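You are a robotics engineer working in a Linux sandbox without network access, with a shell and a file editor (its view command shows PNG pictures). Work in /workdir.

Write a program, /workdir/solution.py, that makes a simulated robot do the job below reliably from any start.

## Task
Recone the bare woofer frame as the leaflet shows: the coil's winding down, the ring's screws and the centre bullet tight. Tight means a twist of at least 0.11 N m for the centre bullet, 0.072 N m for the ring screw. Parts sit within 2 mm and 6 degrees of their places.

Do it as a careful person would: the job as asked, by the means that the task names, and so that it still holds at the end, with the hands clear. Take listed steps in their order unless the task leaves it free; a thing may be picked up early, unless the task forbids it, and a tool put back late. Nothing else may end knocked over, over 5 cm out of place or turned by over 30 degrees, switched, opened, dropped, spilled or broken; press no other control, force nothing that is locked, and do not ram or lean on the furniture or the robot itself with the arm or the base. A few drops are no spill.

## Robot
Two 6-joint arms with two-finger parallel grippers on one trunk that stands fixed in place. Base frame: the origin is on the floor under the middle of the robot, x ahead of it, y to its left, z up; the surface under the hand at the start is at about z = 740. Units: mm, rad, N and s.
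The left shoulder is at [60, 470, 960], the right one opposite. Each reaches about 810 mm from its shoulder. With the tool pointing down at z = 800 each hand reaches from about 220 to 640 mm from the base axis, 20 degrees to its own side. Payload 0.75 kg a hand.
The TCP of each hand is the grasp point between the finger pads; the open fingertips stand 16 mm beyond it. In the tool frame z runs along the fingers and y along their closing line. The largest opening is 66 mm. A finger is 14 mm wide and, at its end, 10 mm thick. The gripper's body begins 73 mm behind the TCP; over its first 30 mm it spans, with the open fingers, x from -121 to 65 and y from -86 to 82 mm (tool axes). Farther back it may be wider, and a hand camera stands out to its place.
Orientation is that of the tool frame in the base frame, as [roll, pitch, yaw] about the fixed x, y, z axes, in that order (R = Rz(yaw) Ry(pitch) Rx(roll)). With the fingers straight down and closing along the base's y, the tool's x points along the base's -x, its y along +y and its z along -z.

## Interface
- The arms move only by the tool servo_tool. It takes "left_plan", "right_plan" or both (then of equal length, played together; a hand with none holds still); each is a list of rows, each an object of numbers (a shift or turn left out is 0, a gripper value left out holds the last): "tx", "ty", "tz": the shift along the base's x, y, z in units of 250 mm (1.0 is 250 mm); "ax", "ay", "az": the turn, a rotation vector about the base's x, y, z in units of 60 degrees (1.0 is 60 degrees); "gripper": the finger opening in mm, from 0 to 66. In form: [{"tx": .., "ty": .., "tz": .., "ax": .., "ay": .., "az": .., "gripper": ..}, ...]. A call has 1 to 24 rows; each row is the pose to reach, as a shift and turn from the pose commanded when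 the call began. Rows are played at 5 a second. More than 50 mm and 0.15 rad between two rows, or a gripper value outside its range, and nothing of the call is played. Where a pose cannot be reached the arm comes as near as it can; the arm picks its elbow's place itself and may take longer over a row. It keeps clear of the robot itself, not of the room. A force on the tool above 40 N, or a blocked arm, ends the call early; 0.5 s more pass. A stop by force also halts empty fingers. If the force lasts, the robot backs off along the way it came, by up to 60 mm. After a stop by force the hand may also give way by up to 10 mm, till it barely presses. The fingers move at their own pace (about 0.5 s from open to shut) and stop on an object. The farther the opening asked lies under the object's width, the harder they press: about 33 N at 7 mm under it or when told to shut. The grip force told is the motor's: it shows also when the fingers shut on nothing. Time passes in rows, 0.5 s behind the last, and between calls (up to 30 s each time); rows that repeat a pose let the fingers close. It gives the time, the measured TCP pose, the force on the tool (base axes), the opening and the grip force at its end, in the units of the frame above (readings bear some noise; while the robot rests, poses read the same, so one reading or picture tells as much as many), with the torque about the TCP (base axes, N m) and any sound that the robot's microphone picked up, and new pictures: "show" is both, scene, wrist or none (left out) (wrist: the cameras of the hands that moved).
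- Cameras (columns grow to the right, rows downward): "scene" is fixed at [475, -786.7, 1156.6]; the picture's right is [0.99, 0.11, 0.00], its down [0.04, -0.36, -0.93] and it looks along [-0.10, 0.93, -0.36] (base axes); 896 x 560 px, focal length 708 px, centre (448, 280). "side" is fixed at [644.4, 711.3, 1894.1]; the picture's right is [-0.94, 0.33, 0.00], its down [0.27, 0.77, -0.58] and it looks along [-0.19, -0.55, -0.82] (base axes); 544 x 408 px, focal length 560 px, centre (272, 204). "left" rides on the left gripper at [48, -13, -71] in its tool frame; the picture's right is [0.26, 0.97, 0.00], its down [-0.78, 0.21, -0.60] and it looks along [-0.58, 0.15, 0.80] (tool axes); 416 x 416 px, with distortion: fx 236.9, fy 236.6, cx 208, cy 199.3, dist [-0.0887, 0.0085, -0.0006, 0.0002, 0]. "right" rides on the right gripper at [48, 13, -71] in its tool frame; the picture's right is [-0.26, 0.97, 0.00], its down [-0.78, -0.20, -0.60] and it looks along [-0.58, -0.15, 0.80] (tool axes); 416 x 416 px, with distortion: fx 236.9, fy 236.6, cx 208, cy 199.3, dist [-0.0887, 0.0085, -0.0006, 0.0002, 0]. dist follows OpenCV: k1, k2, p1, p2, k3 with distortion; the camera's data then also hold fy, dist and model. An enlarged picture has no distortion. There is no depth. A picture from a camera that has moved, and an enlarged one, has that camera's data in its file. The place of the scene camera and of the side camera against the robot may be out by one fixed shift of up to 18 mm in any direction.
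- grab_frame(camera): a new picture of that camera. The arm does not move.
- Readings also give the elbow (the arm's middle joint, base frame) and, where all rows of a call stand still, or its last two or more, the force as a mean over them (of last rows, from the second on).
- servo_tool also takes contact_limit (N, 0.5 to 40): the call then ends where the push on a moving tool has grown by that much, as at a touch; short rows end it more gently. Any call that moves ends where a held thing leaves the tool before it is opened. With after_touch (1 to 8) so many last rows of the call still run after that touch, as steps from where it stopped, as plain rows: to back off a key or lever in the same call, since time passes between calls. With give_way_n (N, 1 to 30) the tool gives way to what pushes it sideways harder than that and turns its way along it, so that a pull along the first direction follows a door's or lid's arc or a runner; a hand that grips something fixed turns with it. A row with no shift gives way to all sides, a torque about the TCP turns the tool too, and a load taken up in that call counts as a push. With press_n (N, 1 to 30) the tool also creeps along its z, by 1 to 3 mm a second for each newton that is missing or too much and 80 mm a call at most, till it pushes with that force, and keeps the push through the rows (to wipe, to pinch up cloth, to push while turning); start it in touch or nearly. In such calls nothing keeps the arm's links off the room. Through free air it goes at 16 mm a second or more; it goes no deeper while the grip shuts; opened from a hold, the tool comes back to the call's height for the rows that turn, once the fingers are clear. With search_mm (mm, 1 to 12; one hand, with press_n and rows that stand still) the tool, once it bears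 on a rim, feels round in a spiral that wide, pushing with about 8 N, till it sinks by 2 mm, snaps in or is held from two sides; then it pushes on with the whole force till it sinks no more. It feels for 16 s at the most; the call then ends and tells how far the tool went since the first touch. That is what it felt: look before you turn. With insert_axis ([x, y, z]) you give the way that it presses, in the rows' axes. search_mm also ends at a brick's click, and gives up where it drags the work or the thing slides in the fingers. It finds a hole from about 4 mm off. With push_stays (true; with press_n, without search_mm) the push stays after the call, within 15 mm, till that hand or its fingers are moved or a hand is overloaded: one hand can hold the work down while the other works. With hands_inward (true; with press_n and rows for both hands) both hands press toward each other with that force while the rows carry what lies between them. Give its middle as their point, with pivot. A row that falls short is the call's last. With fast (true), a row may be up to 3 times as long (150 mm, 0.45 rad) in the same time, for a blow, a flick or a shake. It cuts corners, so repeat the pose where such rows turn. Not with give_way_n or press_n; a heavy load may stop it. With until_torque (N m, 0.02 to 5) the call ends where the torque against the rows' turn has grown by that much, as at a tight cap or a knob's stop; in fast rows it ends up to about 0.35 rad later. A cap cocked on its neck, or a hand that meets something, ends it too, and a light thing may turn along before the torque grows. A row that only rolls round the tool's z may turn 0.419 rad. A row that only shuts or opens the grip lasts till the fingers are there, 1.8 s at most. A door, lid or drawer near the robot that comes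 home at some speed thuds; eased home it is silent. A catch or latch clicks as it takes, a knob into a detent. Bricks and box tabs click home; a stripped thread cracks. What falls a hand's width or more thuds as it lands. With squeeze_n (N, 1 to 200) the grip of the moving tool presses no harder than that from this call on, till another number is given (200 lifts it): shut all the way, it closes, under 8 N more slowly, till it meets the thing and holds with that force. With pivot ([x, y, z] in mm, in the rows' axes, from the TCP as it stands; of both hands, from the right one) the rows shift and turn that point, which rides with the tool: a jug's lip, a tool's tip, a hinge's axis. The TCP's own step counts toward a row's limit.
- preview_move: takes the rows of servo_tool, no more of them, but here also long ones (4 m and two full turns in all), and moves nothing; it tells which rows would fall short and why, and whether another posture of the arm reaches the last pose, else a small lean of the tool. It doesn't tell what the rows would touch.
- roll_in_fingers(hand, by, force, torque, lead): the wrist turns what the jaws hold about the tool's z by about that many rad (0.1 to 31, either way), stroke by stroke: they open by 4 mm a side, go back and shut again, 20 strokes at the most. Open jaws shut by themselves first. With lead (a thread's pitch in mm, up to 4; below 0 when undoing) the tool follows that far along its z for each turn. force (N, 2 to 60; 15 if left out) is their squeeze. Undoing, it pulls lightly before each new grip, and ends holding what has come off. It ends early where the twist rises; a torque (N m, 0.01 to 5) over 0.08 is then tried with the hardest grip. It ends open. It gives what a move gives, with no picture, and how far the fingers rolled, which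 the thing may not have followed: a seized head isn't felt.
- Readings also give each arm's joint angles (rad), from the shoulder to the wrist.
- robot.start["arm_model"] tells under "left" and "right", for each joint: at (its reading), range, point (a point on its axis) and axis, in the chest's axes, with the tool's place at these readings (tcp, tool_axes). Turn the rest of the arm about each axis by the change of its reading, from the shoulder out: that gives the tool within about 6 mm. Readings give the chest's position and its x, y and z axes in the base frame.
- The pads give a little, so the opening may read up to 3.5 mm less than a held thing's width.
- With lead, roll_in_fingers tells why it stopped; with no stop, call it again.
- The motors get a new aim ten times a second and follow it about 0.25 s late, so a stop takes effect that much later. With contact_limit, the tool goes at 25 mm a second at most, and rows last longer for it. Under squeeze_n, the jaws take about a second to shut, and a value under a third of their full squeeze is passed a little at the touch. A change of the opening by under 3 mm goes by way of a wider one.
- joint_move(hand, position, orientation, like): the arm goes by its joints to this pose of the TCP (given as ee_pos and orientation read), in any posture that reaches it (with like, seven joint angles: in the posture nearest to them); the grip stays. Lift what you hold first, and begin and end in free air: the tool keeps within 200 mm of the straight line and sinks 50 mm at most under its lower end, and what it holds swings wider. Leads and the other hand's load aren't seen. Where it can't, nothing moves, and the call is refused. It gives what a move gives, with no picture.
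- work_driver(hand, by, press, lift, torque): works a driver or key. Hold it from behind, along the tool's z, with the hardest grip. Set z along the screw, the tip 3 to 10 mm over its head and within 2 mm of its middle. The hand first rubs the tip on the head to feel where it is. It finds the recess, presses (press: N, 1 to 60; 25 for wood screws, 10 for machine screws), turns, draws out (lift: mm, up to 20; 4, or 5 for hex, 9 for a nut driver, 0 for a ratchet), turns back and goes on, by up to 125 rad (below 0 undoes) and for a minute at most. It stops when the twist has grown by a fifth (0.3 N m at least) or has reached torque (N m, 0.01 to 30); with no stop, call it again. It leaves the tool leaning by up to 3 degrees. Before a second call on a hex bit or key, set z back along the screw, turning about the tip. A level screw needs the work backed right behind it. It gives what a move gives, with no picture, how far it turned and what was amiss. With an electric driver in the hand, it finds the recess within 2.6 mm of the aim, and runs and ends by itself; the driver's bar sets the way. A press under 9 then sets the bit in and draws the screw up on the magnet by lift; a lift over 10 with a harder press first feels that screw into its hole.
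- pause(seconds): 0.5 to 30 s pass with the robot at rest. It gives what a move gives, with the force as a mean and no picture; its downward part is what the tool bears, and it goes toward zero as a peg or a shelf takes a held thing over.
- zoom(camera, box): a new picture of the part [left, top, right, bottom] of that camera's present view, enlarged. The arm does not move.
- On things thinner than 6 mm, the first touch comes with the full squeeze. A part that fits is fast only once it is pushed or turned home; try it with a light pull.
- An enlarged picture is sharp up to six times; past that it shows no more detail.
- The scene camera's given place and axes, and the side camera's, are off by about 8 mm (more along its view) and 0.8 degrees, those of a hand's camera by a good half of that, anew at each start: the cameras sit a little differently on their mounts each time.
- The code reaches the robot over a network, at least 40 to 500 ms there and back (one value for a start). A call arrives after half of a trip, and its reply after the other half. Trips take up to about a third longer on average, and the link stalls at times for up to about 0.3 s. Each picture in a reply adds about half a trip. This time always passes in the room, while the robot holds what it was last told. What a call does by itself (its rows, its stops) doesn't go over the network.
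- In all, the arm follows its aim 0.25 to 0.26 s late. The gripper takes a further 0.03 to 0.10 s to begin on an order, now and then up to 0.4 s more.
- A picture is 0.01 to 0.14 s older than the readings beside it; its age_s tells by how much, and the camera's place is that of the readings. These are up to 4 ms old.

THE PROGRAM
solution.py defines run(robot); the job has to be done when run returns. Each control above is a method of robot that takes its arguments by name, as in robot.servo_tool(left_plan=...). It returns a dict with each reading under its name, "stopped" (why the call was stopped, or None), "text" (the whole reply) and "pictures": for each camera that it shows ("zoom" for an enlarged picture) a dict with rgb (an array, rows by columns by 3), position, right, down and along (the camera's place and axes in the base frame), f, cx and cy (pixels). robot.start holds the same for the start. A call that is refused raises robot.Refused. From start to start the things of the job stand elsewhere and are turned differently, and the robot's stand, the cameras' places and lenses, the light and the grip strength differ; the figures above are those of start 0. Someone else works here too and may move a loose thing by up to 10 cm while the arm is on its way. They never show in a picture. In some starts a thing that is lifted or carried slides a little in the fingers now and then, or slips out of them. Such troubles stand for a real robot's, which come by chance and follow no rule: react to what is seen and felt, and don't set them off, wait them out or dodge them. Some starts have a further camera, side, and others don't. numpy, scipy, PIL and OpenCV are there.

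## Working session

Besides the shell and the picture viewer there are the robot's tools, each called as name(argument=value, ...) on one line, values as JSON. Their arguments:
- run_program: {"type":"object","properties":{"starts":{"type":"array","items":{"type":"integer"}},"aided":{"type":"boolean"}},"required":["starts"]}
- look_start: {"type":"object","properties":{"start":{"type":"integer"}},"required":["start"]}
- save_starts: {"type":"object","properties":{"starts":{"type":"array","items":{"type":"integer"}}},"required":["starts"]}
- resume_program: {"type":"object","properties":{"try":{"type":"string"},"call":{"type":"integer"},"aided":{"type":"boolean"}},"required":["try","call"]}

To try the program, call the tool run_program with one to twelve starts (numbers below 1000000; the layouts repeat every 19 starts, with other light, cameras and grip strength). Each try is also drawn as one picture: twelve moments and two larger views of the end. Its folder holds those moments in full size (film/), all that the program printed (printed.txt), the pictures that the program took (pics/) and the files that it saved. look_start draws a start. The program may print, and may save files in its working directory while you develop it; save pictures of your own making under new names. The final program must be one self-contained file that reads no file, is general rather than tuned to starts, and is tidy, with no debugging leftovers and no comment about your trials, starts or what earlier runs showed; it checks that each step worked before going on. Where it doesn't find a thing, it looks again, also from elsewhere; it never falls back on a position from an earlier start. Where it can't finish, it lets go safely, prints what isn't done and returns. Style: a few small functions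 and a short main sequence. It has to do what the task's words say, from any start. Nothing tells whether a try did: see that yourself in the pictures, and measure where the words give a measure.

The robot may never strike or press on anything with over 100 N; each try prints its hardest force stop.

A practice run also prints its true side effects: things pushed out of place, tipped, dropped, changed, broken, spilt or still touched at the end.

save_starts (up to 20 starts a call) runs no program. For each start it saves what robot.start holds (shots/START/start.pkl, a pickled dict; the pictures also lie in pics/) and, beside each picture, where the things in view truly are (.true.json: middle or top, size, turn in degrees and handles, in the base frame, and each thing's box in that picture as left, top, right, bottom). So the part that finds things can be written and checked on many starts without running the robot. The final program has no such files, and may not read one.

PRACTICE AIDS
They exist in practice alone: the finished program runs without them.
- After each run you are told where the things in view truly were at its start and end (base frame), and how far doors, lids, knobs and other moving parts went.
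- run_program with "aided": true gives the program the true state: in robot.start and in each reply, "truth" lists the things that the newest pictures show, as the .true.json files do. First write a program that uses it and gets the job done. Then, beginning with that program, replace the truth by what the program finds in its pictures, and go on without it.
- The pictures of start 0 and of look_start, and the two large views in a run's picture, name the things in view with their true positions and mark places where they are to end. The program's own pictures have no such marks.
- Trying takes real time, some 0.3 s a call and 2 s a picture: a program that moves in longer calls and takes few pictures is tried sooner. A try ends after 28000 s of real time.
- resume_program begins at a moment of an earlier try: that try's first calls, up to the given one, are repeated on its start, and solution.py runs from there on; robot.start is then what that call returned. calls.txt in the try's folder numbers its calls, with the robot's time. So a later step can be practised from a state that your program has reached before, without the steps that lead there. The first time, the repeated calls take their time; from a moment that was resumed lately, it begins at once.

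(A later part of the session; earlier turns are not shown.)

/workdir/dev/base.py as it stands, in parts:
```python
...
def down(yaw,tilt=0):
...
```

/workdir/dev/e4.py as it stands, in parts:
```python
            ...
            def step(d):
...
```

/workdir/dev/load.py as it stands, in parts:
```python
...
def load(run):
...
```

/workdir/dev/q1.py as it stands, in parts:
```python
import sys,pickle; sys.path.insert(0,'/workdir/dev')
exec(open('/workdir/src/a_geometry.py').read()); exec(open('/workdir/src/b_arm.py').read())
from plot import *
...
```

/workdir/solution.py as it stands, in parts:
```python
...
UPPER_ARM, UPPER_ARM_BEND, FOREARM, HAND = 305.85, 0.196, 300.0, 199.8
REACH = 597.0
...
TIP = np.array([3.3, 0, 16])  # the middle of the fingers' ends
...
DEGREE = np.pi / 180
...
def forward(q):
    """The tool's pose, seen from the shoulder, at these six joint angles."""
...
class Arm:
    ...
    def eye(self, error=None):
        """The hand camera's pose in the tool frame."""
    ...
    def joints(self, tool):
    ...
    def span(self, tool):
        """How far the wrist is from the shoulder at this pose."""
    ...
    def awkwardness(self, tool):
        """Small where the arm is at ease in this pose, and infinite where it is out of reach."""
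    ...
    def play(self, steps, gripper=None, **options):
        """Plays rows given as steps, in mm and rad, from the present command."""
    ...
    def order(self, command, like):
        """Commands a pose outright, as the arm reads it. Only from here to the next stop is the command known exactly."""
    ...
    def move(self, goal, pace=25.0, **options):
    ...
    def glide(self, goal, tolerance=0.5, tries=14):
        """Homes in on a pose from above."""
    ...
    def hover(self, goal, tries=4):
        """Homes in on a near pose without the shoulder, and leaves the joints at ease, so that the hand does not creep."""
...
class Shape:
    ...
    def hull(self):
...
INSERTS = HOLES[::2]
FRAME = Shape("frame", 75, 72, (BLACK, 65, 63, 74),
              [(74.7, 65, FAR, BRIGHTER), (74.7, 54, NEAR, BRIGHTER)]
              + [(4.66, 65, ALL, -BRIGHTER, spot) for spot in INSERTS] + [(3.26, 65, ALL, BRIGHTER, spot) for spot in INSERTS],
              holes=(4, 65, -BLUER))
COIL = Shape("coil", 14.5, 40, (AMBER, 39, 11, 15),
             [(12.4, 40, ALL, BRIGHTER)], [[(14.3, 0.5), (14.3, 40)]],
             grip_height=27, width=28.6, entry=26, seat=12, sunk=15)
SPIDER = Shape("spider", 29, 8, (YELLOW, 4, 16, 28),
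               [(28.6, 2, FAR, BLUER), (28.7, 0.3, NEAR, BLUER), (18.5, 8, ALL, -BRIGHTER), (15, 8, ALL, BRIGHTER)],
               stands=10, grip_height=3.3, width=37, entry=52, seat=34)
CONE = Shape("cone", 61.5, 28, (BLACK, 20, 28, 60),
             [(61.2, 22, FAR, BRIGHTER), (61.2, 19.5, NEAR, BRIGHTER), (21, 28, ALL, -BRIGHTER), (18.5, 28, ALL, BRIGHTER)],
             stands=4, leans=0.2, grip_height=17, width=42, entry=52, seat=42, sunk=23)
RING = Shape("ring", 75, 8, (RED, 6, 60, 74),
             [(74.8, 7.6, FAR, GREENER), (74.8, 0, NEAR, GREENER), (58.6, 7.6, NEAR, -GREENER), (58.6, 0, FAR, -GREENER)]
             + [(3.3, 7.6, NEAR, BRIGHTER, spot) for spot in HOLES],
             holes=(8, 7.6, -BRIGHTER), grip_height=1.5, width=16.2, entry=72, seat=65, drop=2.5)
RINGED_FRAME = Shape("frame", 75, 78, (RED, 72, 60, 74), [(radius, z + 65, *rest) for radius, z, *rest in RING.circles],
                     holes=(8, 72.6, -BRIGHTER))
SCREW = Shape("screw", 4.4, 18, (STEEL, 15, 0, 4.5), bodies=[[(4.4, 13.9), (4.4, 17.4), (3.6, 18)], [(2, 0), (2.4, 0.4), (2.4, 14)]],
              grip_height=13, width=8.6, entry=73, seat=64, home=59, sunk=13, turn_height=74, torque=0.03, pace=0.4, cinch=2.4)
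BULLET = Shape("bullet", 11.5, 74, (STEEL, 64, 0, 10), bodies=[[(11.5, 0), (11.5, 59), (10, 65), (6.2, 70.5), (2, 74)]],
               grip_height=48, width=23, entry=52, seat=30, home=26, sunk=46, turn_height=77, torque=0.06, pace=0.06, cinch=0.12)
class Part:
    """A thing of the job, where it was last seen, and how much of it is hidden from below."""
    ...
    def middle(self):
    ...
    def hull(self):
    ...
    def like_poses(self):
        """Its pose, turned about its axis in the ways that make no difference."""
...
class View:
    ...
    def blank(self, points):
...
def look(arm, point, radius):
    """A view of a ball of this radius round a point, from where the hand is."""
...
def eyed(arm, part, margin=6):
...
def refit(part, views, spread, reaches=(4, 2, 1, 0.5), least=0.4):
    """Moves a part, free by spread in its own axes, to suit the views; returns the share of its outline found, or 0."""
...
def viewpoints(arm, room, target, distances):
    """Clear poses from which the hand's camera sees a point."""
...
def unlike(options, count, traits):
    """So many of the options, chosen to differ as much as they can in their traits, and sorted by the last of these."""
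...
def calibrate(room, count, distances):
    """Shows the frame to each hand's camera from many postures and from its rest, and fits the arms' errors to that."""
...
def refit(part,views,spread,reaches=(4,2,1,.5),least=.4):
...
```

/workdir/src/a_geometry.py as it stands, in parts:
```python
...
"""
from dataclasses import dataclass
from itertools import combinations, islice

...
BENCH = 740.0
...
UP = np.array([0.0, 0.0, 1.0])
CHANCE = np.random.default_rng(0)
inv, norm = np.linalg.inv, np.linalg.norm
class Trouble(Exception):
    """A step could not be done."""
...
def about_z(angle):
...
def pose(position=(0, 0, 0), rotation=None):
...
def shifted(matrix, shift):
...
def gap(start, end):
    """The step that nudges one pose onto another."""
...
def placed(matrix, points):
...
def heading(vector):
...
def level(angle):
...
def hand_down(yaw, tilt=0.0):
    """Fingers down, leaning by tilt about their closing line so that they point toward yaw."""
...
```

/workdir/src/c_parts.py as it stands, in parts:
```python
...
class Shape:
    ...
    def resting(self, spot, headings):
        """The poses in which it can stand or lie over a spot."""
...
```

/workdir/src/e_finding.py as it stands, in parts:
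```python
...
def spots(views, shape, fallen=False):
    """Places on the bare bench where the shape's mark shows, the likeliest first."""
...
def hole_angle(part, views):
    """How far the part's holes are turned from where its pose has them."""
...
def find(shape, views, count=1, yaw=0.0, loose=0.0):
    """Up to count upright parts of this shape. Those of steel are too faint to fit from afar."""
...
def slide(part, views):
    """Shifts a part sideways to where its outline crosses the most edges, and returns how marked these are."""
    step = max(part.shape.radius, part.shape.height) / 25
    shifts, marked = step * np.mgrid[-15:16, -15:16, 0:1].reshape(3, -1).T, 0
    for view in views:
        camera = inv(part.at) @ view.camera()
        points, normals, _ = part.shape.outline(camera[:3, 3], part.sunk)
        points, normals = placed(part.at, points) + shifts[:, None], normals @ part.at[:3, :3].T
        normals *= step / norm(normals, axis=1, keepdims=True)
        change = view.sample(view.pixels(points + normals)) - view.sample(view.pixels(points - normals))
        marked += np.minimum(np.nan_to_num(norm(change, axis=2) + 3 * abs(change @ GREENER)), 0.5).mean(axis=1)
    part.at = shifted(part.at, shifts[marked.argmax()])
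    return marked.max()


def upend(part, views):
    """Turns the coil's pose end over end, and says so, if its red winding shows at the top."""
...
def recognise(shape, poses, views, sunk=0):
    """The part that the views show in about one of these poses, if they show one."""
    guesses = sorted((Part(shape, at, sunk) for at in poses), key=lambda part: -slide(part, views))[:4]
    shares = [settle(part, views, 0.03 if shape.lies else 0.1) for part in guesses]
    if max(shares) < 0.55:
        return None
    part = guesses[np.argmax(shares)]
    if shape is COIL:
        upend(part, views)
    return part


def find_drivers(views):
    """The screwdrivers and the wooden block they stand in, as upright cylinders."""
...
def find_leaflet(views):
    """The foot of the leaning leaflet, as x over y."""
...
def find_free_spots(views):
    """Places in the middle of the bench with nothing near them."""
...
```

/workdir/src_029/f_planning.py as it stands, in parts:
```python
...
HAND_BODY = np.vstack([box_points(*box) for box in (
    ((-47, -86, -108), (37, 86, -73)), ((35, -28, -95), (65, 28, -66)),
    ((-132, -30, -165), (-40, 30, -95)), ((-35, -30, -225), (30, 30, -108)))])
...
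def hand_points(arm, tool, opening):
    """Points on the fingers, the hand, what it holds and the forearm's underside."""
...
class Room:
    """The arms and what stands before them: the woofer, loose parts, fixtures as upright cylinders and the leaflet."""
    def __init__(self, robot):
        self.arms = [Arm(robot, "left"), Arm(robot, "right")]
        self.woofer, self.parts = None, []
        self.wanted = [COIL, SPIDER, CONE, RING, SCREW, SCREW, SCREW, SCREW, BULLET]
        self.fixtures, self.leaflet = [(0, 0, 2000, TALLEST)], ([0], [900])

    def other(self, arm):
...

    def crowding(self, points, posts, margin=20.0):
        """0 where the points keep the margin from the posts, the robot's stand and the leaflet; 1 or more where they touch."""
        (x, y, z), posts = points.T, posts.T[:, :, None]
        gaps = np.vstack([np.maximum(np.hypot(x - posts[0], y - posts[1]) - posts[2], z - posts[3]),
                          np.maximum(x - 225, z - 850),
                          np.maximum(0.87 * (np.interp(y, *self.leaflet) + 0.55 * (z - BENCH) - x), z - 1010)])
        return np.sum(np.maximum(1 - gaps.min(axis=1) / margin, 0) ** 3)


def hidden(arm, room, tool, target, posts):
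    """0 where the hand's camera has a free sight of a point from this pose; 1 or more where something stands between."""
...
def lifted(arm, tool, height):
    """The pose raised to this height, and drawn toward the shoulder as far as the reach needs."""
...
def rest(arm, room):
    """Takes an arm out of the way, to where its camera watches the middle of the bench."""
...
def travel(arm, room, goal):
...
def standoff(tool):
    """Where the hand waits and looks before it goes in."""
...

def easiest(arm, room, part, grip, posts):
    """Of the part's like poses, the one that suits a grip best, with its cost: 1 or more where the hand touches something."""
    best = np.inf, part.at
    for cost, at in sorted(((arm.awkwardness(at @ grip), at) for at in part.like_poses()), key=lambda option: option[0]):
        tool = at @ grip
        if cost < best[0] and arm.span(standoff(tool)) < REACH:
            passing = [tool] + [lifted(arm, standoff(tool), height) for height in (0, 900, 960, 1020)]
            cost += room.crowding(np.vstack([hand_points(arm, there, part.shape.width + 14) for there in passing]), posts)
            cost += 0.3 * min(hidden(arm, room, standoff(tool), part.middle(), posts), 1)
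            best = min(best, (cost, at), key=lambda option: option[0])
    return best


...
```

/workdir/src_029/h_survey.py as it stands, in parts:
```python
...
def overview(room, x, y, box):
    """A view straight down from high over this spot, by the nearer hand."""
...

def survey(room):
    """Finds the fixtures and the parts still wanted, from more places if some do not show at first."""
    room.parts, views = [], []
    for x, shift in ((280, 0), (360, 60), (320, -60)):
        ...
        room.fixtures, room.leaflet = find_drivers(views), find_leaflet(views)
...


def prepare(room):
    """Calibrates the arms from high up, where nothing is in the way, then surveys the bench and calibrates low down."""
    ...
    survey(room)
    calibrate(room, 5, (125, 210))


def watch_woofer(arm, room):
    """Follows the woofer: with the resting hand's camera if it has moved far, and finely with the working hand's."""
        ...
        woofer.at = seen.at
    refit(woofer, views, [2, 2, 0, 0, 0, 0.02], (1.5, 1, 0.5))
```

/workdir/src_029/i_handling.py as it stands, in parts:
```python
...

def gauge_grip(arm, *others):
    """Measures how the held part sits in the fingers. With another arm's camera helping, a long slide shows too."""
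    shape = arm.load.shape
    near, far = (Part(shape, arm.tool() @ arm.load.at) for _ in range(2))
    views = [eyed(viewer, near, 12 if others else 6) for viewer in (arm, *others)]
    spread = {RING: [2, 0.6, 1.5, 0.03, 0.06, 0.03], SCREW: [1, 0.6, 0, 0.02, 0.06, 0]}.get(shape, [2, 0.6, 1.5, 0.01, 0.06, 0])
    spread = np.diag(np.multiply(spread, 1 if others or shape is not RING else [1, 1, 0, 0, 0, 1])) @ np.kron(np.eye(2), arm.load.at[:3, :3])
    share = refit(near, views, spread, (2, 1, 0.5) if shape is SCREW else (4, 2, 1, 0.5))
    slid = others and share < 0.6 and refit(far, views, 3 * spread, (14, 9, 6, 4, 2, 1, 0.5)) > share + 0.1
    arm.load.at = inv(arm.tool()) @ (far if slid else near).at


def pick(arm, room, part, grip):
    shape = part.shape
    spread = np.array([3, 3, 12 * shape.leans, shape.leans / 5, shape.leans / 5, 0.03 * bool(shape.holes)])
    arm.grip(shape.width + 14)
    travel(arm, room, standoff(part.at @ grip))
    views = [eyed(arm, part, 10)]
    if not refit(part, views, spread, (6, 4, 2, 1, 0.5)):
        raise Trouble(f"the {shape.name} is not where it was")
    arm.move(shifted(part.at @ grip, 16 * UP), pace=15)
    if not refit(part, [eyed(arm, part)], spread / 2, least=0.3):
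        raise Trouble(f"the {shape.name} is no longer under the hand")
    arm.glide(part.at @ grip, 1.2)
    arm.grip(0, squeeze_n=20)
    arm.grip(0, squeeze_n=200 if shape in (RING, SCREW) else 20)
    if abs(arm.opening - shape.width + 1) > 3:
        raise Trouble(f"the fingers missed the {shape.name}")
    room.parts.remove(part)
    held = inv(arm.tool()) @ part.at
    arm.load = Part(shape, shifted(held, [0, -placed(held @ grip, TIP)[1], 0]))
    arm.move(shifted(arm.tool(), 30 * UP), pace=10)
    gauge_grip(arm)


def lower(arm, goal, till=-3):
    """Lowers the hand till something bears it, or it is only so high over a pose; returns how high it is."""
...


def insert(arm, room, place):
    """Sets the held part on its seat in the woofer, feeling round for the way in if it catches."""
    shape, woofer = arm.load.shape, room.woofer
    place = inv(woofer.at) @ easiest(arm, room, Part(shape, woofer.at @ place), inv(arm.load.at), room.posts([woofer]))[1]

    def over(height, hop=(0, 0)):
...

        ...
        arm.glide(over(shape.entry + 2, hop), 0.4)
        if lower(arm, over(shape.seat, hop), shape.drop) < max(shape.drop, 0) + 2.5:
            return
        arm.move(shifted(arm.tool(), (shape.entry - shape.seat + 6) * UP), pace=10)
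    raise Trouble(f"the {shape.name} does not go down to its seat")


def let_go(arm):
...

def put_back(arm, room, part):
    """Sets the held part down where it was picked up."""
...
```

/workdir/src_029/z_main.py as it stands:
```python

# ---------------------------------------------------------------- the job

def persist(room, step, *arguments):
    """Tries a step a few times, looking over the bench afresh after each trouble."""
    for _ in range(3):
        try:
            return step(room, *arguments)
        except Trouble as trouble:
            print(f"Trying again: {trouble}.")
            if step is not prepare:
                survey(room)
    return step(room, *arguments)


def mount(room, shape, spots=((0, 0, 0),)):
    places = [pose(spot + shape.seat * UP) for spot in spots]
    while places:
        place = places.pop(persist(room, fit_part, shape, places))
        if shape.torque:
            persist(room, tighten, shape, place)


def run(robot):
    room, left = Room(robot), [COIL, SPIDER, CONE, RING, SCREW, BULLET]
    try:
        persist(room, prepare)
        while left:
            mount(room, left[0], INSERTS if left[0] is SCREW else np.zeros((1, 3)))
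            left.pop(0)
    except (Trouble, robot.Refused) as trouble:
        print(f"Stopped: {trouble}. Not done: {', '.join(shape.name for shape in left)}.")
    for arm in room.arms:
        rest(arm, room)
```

View /workdir/v/b.png

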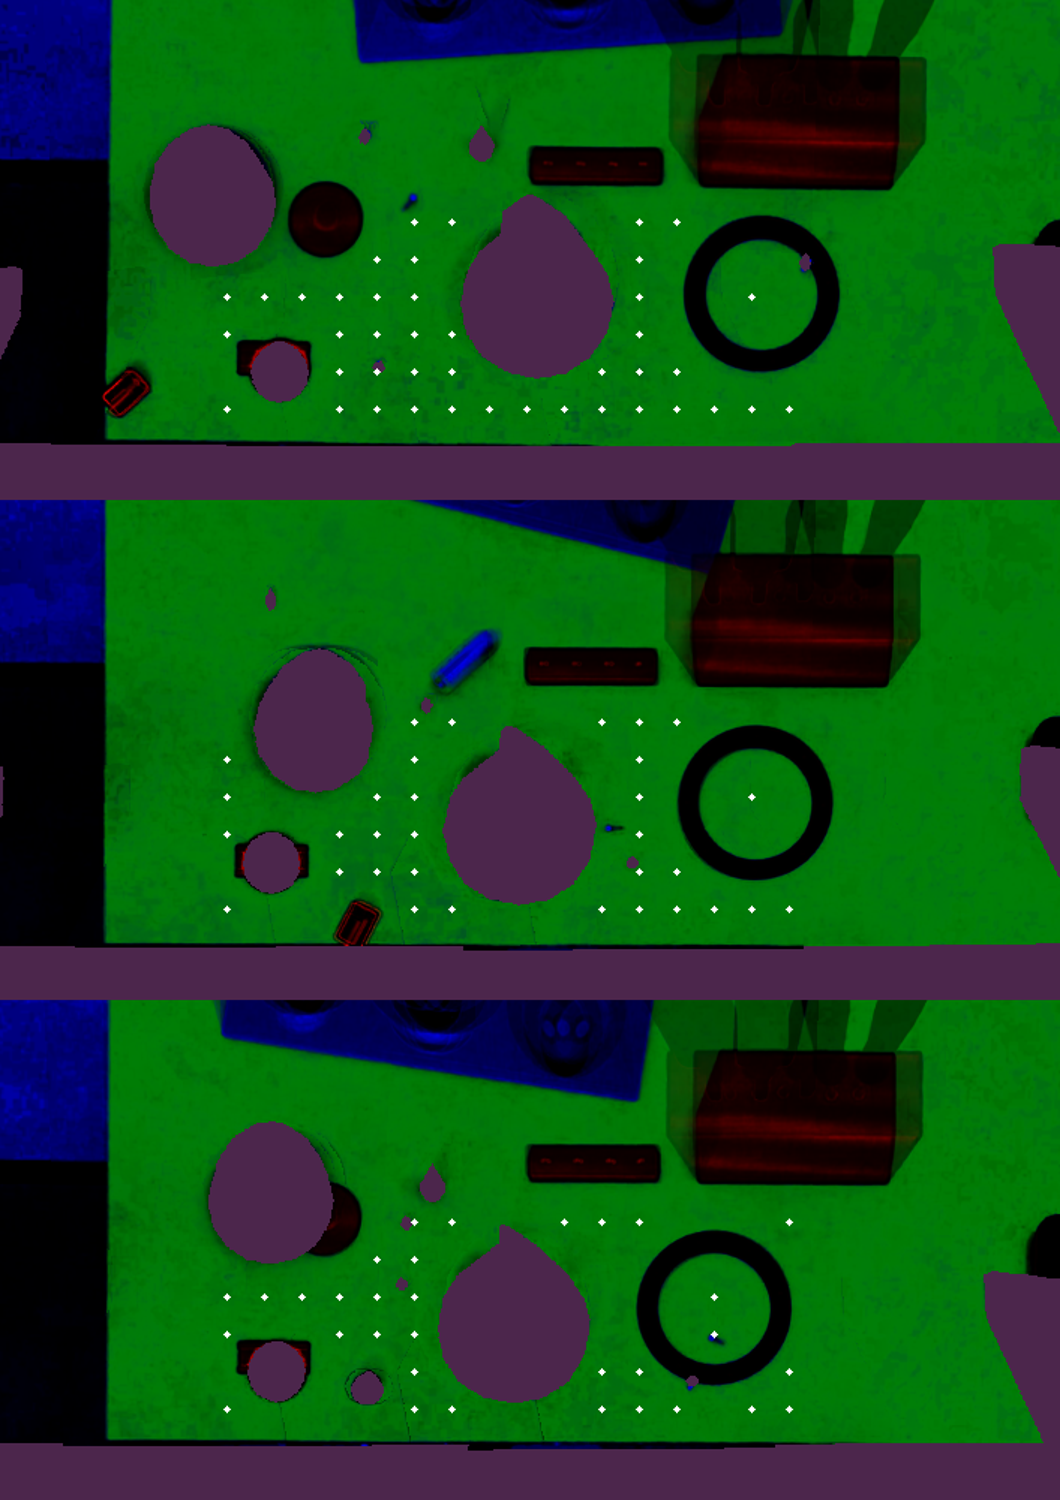

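```bash
cd /workdir && python3 - <<'E'
def sub(f,a,b,n=1):
    s=open(f).read(); assert s.count(a)>=1,(f,a); open(f,'w').write(s.replace(a,b,n))
f='src/e_finding.py'
sub(f,"max(shares) < 0.55:","max(shares) < 0.5:")
sub(f,"part.shape.height) / 25","part.shape.height) / 20")
f='src/f_planning.py'
sub(f,'''        self.woofer, self.parts = None, []
''','''        self.woofer, self.parts, self.free, self.examined, self.whim = None, [], [], [], 0.0
''')
sub(f,'''    def crowding(self''','''    def inside(self, part):
        """Whether a part is in or on the woofer."""
        return norm((part.middle() - self.woofer.middle())[:2]) < FRAME.radius and part.middle()[2] > BENCH + 25

    def missing(self, shape):
        return self.wanted.count(shape) - sum(part.shape is shape for part in self.parts)

    def crowding(self''')
s=open(f).read(); i=s.index('def easiest(')
s=s[:i]+'''def easiest(arm, room, part, grip, skip=()):
    """Of the part's like poses, the one that suits a grip best, with its cost: 1 or more where the hand touches something."""
    best, inside = (np.inf, part.at), room.inside(part)
    posts, there = room.posts([part, *skip] + [room.woofer] * int(inside)), part.at @ grip
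    if there[2, 2] > -0.4 or inside and -grip[2, 2] < np.cos(part.shape.slant):
        return best
    options = [(arm.awkwardness(at @ grip) + room.whim * CHANCE.random(), at) for at in part.like_poses()]
    for cost, at in sorted(options, key=lambda option: option[0]):
        tool = at @ grip
        if cost < best[0] and arm.span(standoff(tool)) < REACH and placed(tool, HAND_BODY)[:, 2].min() > BENCH + 6:
            passing = [tool] + [lifted(arm, standoff(tool), height) for height in (0, 900, 960, 1020)]
            cost += room.crowding(np.vstack([hand_points(arm, there, part.shape.width + 14) for there in passing]), posts)
            cost += 0.3 * min(hidden(arm, room, standoff(tool), part.middle(), posts), 1)
            best = min(best, (cost, at), key=lambda option: option[0])
    return best


def grips(shape):
    """Tool poses in the part's frame that hold it, each with its tilt."""
    for tilt in np.radians([0, 8, 16, 24, 32, 40, 50, 60, -15, -30] + [-40, -50, -60, 80, -80, 135, -135] * bool(shape.lies)):
        for side in (-1, 1) if shape is RING else (0,):
            rotation = hand_down(0, tilt)
            spot = np.array([0, side * 66.7, shape.grip_height + 2.5 * abs(np.sin(tilt)) * (not shape.lies)])
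            yield tilt, pose(rotation=about_z(np.pi / 8 * bool(side))) @ pose(spot - rotation @ TIP, rotation)


def plan(room, parts, places):
    """Chooses an arm, a part, a grip and one of the places; or, where no arm can take the part straight there, a stop on the bench."""
    def costs(group, skip=()):
        return np.array([[easiest(arm, room, part, grip, skip)[0] + bias * abs(tilt) for arm, tilt, grip in ways] for part in group])

    shape = parts[0].shape
    ways, bias = [(arm, *grip) for arm in room.arms for grip in grips(shape)], 0.6 if shape is RING else 0.2
    picks, sets = costs(parts), costs([Part(shape, room.woofer.at @ place) for place in places], parts)
    direct = picks[:, None] + sets
    pairs = zip(*linear_sum_assignment(np.minimum(direct.min(axis=2), 10)))
    row, column = min(pairs, key=lambda pair: direct[pair].min())
    part, way, goal = parts[row], direct[row, column].argmin(), column
    if direct[row, column, way] > 1.5:
        free = [spot for spot in room.free if not room.crowding(spot[None], room.posts([part]), shape.radius + 35)]
        stops = [Part(shape, at) for spot in unlike(free, 6, tuple) for at in shape.resting(spot, 6)]
        halts = costs(stops, [part]).reshape(-1, len(ways))
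        totals = picks[row] + halts + np.minimum((halts[:, None] + sets).min(axis=(1, 2)), 2)[:, None]
        if totals.min(initial=9) < direct[row, column, way]:
            stop, way = np.unravel_index(totals.argmin(), totals.shape)
            goal = stops[stop]
        if min(totals.min(initial=9), direct[row, column].min()) > 3.5:
            raise Trouble(f"no arm can take the {shape.name} to its place")
    arm, _, grip = ways[way]
    part.at = easiest(arm, room, part, grip)[1]
    return arm, part, grip, goal
'''
open(f,'w').write(s)

f='src/h_survey.py'
s=open(f).read(); i=s.index('def survey('); j=s.index('def prepare(')
s=s[:i]+'''def overviews(room, x=280, shift=0):
    return [overview(room, x, y + shift, (92, 0, 324, 232)) for y in (-85, -220, -360, 350, 220, 85)]


def blank_known(room, views):
    for view in views:
        for part in [room.woofer] + [part for part in room.parts if part.shape is not RING]:
            view.blank(part.hull())


def survey(room):
    """Finds the fixtures, the free spots and the parts that stand upright."""
    views, room.parts = overviews(room), []
    room.fixtures, room.leaflet, room.free = find_drivers(views), find_leaflet(views), find_free_spots(views)
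    for shape in (CONE, SPIDER, COIL, RING, BULLET, SCREW):
        blank_known(room, views)
        room.parts += find(shape, views, room.missing(shape))


def close_views(room, point, radius):
    """Views of a point from three sides, by the nearer arm that can."""
    for arm in sorted(room.arms, key=lambda arm: norm(arm.shoulder - point)):
        views, options = [], viewpoints(arm, room, point, (140 + radius / 2, 180 + radius / 2))
        for tool in unlike(options, 3, lambda tool: np.r_[3 * (tool @ arm.eye())[:3, 2], 0.2 * arm.joints(tool)[5]]):
            travel(arm, room, tool)
            arm.grip(66)
            views.append(look(arm, point, radius))
        if views:
            return views
    return []


def examine(room, shape, spot, sunk=0):
    """Looks closely at a spot on the bench or in the woofer, and returns the part of this shape that is there."""
    views = close_views(room, spot + shape.height / 3 * UP, max(shape.radius + 25, 0.9 * shape.height))
    if spot[2] > BENCH + 1:
        poses = [pose(spot + height * UP) for height in (0, 4, 9, 15)]
    else:
        poses = [at for height in {0, shape.stands} for at in shape.resting(spot + height * UP, 24)]
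    return recognise(shape, poses, views, sunk) if views else None


def search(room, shape, views):
    """Examines the spots where a missing part might stand or lie, first those not yet examined."""
    def looks(spot):
        return sum(norm(spot - other) < 10 for other in room.examined)

    blank_known(room, views)
    posts, before = room.posts([part for part in room.parts if part.shape is RING]), len(room.examined)
    likely = [spot for both in zip_longest(*(islice(spots(views, shape, fallen), 8) for fallen in (True, False))) for spot in both]
    for spot in sorted((spot for spot in likely if spot is not None and room.crowding(spot[None], posts, 8) < 0.1), key=looks):
        if room.missing(shape) and len(room.examined) < before + 4 and all(norm(spot - other) > 10 for other in room.examined[before:]):
            room.examined.append(spot)
            part = examine(room, shape, spot)
            if part and all(norm(part.middle() - other.middle()) > 7 for other in room.parts if other.shape is shape):
                room.parts.append(part)


def gather(room):
    """Looks for the parts that are missing: over the bench from several places, and in the woofer for the one whose turn it is."""
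    for x, shift in ((280, 0), (360, 60), (320, -60)):
        lost = [shape for shape in (CONE, SPIDER, COIL, RING, BULLET, SCREW) if room.missing(shape)]
        views = overviews(room, x, shift) if lost else []
        for shape in lost:
            search(room, shape, views)
            if room.missing(shape) and shape is room.wanted[0] is not SCREW:
                part = examine(room, shape, placed(room.woofer.at, shape.seat * UP), shape.sunk)
                room.parts += [part] if part else []
        if not room.missing(room.wanted[0]):
            return


'''+s[j:]
s=s.replace('''    calibrate(room, 5, (125, 210))
''','''    gather(room)
    calibrate(room, 5, (125, 210))
''').replace('''    refit(woofer, views, [2, 2, 0, 0, 0, 0.02], (1.5, 1, 0.5))''','''    woofer.at = woofer.at @ pose(rotation=about_z(hole_angle(woofer, views)))
    refit(woofer, views, [2, 2, 0, 0, 0, 0.02], (2, 1, 0.5))''')
open(f,'w').write(s)
sub('src/a_geometry.py',"combinations, islice","combinations, islice, zip_longest")

f='src/i_handling.py'
s=open(f).read(); i=s.index('def gauge_grip('); j=s.index('def lower(')
s=s[:i]+'''def gauge_grip(arm, *others):
    """Measures how the held part sits in the fingers. With another arm's camera helping, a long slide shows too."""
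    shape, axes = arm.load.shape, arm.tool()[:3, :3]
    near, far = (Part(shape, arm.tool() @ arm.load.at) for _ in range(2))
    views = [eyed(viewer, near, 12 if others else 6) for viewer in (arm, *others)]
    spread = {RING: [2, 0.6, 1.5, 0.03, 0.06, 0.03], SCREW: [1, 0.6, 0, 0.02, 0.06, 0]}.get(shape, [2, 0.6, 1.5, 0.01, 0.06, 0])
    spread = np.multiply(spread, 1 if others or shape is not RING else [1, 1, 0, 0, 0, 1])
    share = refit(near, views, spread, *(((2, 1, 0.5), 0.6) if shape is SCREW else ()), axes=axes)
    slid = others and share < 0.6 and refit(far, views, 3 * spread, (14, 9, 6, 4, 2, 1, 0.5), axes=axes) > share + 0.1
    arm.load.at = inv(arm.tool()) @ (far if slid else near).at


def pick(arm, room, part, grip):
    shape, leans = part.shape, part.shape.leans / 5
    spread = np.array([3, 3, 60 * leans, leans, leans, 0.04])
    arm.grip(shape.width + 14)
    travel(arm, room, standoff(part.at @ grip))
    views = [eyed(arm, part, 10)]
    if not refit(part, views, spread, (6, 4, 2, 1, 0.5)) or shape is COIL and upend(part, views):
        raise Trouble(f"the {shape.name} is not as it was")
    arm.move(shifted(part.at @ grip, 16 * UP), pace=15)
    if not refit(part, [eyed(arm, part)], spread / 2, least=0.3):
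        raise Trouble(f"the {shape.name} is no longer under the hand")
    arm.glide(part.at @ grip, 1.2)
    arm.grip(0, squeeze_n=20)
    arm.grip(0, squeeze_n=200 if shape in (RING, SCREW) else 20)
    if abs(arm.opening - shape.width + 1) > 3:
        raise Trouble(f"the fingers missed the {shape.name}")
    held = inv(arm.tool()) @ part.at
    arm.load = Part(shape, shifted(held, [0, -placed(held @ grip, TIP)[1], 0]))
    arm.move(shifted(arm.tool(), 30 * UP), pace=10)
    gauge_grip(arm)


'''+s[j:]
s=s.replace("inv(arm.load.at), room.posts([woofer]))[1]","inv(arm.load.at))[1]")
s=s.replace('''        if lower(arm, over(shape.seat, hop), shape.drop) < max(shape.drop, 0) + 2.5:
            return
''','''        if (-2.5 if shape is SCREW else -9) < lower(arm, over(shape.seat, hop), shape.drop) < max(shape.drop, 0) + 2.5:
            return
''')
i=s.index('def put_back(')
s=s[:i]+'''def set_down(arm, room, part):
    """Sets the held part down on the bench, in this pose or a like one."""
    part.at = easiest(arm, room, part, inv(arm.load.at))[1]
    travel(arm, room, shifted(part.at, 25 * UP) @ inv(arm.load.at))
    arm.glide(shifted(part.at, 6 * UP) @ inv(arm.load.at), 2)
    lower(arm, part.at @ inv(arm.load.at))
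    room.parts.append(part)


def seated(room, part, place):
    miss = (room.woofer.at @ place - part.at)[:3]
    return norm(miss[:2, 3]) < 2 and abs(miss[2, 3]) < 2 and norm(miss[:, 2]) < 6 * DEGREE


def sighted(arm, room, shape, place):
    """The part that was just let go at a place in the woofer, as it shows from where the hand is or else from closer views."""
    watch_woofer(arm, room)
    part = Part(shape, room.woofer.at @ place, shape.sunk)
    views = [eyed(viewer, part) for viewer in room.arms]
    if refit(part, views, [2, 2, 3, 0.04, 0.04, 0.02 * (shape is RING)], least=0.3) and seated(room, part, place):
        return part
    return examine(room, shape, placed(room.woofer.at, place[:3, 3]), shape.sunk)


def carry(room, parts, places):
    """Takes one of the parts to one of the places in the woofer, or a stop nearer to that, and looks where it has got to."""
    arm, part, grip, goal = plan(room, parts, places)
    try:
        try:
            pick(arm, room, part, grip)
        finally:
            room.parts.remove(part)
        if isinstance(goal, Part):
            return set_down(arm, room, goal)
        insert(arm, room, places[goal])
    except Trouble:
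        if arm.load and not room.inside(part):
            set_down(arm, room, part)
        raise
    finally:
        let_go(arm)
    room.woofer.shape = RINGED_FRAME if part.shape is RING else room.woofer.shape
    room.parts += filter(None, [sighted(arm, room, part.shape, places[goal])])


# ---------------------------------------------------------------- tightening

ROLLS = np.arange(-2.7, 2.71, 0.3)


def stances(room, part):
    """Ways to turn a part: their cost, the arm, the tool's pose in the woofer at the start of a stroke, and the stroke's angle."""
    spot, posts = placed(room.woofer.at, np.r_[part.at[:2, 3], part.shape.turn_height]), room.posts([room.woofer])
    for arm in room.arms:
        for tilt in np.radians([0, 1, 2]):
            rotation = hand_down(heading(spot - arm.shoulder), tilt)
            tool = pose(spot - rotation @ [0, 0, 16], rotation)
            if arm.span(tool) < 580:
                rolled = [tool @ pose(rotation=about_z(angle)) for angle in ROLLS]
                clear = [room.crowding(hand_points(arm, there, part.shape.width + 10), posts) < 0.2 for there in rolled]
                for first, last in combinations(range(len(ROLLS)), 2):
                    sweep, aside = ROLLS[last] - ROLLS[first], abs(ROLLS[last] + ROLLS[first])
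                    if sweep < 3.7 and all(clear[first:last + 1]):
                        yield arm.awkwardness(tool) + 8 * tilt + 1 / sweep + aside / 100, arm, inv(room.woofer.at) @ rolled[first], sweep


def draw_near(room, part):
    """Slides the woofer a little, by its ring, toward the arm that is nearest to a part in it."""
    wrist = placed(room.woofer.at, np.r_[part.at[:2, 3], part.shape.turn_height + HAND + 16])
    arm = min(room.arms, key=lambda arm: norm(arm.shoulder - wrist))
    pull = level(heading(arm.shoulder - wrist)) * np.clip(norm(arm.shoulder - wrist) - 568, 15, 45)
    tools = [at @ grip for at in Part(RING, pose(68 * UP)).like_poses() for tilt, grip in grips(RING) if not tilt]
    tool = min(tools, key=lambda tool: arm.awkwardness(room.woofer.at @ tool) - (room.woofer.at @ tool)[:3, 3] @ pull / 1000)
    arm.grip(RING.width + 12)
    travel(arm, room, shifted(room.woofer.at @ tool, 45 * UP))
    watch_woofer(arm, room)
    arm.move(shifted(room.woofer.at @ tool, 14 * UP), pace=15)
    arm.glide(room.woofer.at @ tool, 1.2)
    arm.grip(0, squeeze_n=20)
    start = arm.tool()
    arm.move(shifted(start, pull), pace=5)
    room.woofer.at = shifted(room.woofer.at, gap(start, arm.tool())[:3] * [1, 1, 0])
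    let_go(arm)


def roll(arm, angle, opening, pace=0.4, **options):
    """Opens or shuts the fingers and turns the hand about them; returns how far it turned."""
    count, start = int(abs(angle) / pace) + 1, arm.q[5]
    steps = [np.r_[0, 0, 0, arm.command[:3, 2] * angle * i / count] for i in range(count + 1)]
    arm.play(steps[:1] + steps[:23], gripper=opening, **options)
    return arm.q[5] - start


def take_stance(room, part):
    """Brings the open fingers down round a threaded part; returns the arm, its pose and the angle of its strokes."""
    if not any(stances(room, part)):
        draw_near(room, part)
    _, arm, tool, sweep = min(stances(room, part), key=lambda option: option[0], default=[None] * 4)
    if not arm:
        raise Trouble(f"no arm can turn the {part.shape.name}")
    arm.grip(part.shape.width + 16)
    travel(arm, room, lifted(arm, shifted(room.woofer.at @ tool, 45 * UP), 0))
    arm.order(forward(arm.q), arm.angles)
    watch_woofer(arm, room)
    tool = room.woofer.at @ tool
    if not arm.move(shifted(tool, 4 * UP), pace=12):
        raise Trouble(f"the hand was stopped over the {part.shape.name}")
    arm.hover(tool)
    arm.grip(part.shape.width + 6)
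    return arm, tool, sweep


def stroke(arm, part, sweep, pace):
    """Grips and turns, near the thread's end only till the part holds against its twist; returns whether it did so at once."""
    shape, command = part.shape, arm.command
    arm.grip(0, squeeze_n=200)
    if abs(arm.opening - shape.width + 1) > 3:
        raise Trouble(f"the fingers missed the {shape.name}")
    turned = roll(arm, sweep, 0, pace, **{"until_torque": shape.torque} if part.turned + sweep > shape.thread - 3 else {})
    part.turned, held = part.turned + turned, bool(arm.reply["stopped"])
    if held:  # the stop has turned it back a little
        arm.order(command @ pose(rotation=about_z(turned)), arm.angles)
        roll(arm, min(shape.cinch, max(sweep - turned, 0.1)), 0)
    return held, turned < 1 and arm.opening > shape.width - 4


def run_down(arm, part, tool, sweep):
    """Turns a part down its thread, stroke by stroke, till it holds twice running or the full grip has slipped round it."""
    shape, angle, held_before = part.shape, arm.q[5], False
    for _ in range(int(shape.thread / sweep) + 10):
        arm.hover(shifted(tool, min(part.turned / shape.thread, 1) * (shape.home - shape.seat) * UP))
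        held, at_once = stroke(arm, part, sweep, shape.pace if held_before else 0.4)
        if held and held_before and at_once or not held and part.turned > shape.thread + 10 and arm.opening > shape.width - 4:
            return
        held_before = held
        roll(arm, angle - arm.q[5], shape.width + 6)
    raise Trouble(f"the {shape.name} does not get tight")


def tighten(room, part):
    """Tightens a part, whose pose is given in the woofer, and looks whether it has gone all the way down."""
    shape, part.turned = part.shape, min(part.turned, part.shape.thread)
    arm, tool, sweep = take_stance(room, part)
    try:
        run_down(arm, part, tool, sweep)
    finally:
        let_go(arm)
    home = shifted(part.at, (shape.home - shape.seat) * UP)
    seen = sighted(arm, room, shape, home)
    if not seen or not seated(room, seen, home):
        raise Trouble(f"the {shape.name} has not gone all the way down")
'''
open(f,'w').write(s)
open('src/z_main.py','w').write('''

# ---------------------------------------------------------------- the job

def persist(room, step, *arguments, tries=4):
    """Tries a step a few times, and differently after a trouble."""
    for count in range(tries):
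        try:
            room.whim = 0.15 * bool(count)
            return step(room, *arguments)
        except Trouble as trouble:
            if count == tries - 1:
                raise
            print(f"Trying again: {trouble}.")


def fill(room, shape, places):
    """Brings parts of this shape to the places in the woofer, and strikes off each place where one is seen to sit."""
    for _ in range(3 * len(places) + 1):
        gather(room)
        for part, place in product([part for part in room.parts if part.shape is shape], places):
            if seated(room, part, place):
                room.parts.remove(part)
                room.wanted.remove(shape)
                places[:] = [other for other in places if other is not place]
        if not places:
            return
        parts = [part for part in room.parts if part.shape is shape]
        if not parts:
            raise Trouble(f"the {shape.name} is not to be seen")
        carry(room, parts, places)
    raise Trouble(f"the {shape.name} does not get to its place")


def mount(room, shape):
    places = [pose(spot + shape.seat * UP) for spot in (INSERTS if shape is SCREW else np.zeros((1, 3)))]
    persist(room, fill, shape, list(places), tries=5 + len(places))
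    places.sort(key=lambda place: min(norm(placed(room.woofer.at, place[:3, 3]) - arm.shoulder) for arm in room.arms))
    for place in places * bool(shape.thread):
        persist(room, tighten, Part(shape, place))


def run(robot):
    room, left = Room(robot), [COIL, SPIDER, CONE, RING, SCREW, BULLET]
    try:
        persist(room, prepare)
        while left:
            mount(room, left[0])
            left.pop(0)
    except (Trouble, robot.Refused) as trouble:
        print(f"Stopped: {trouble}. Not done: {', '.join(shape.name for shape in left)}.")
    for arm in room.arms:
        with suppress(Trouble, robot.Refused):
            rest(arm, room)
''')
sub('src/a_geometry.py',"from dataclasses import dataclass","from contextlib import suppress\nfrom dataclasses import dataclass")
sub('src/a_geometry.py',"islice, zip_longest","islice, product, zip_longest")
E
./build.sh && wc -l solution.py
```

```text
1328 solution.py
```

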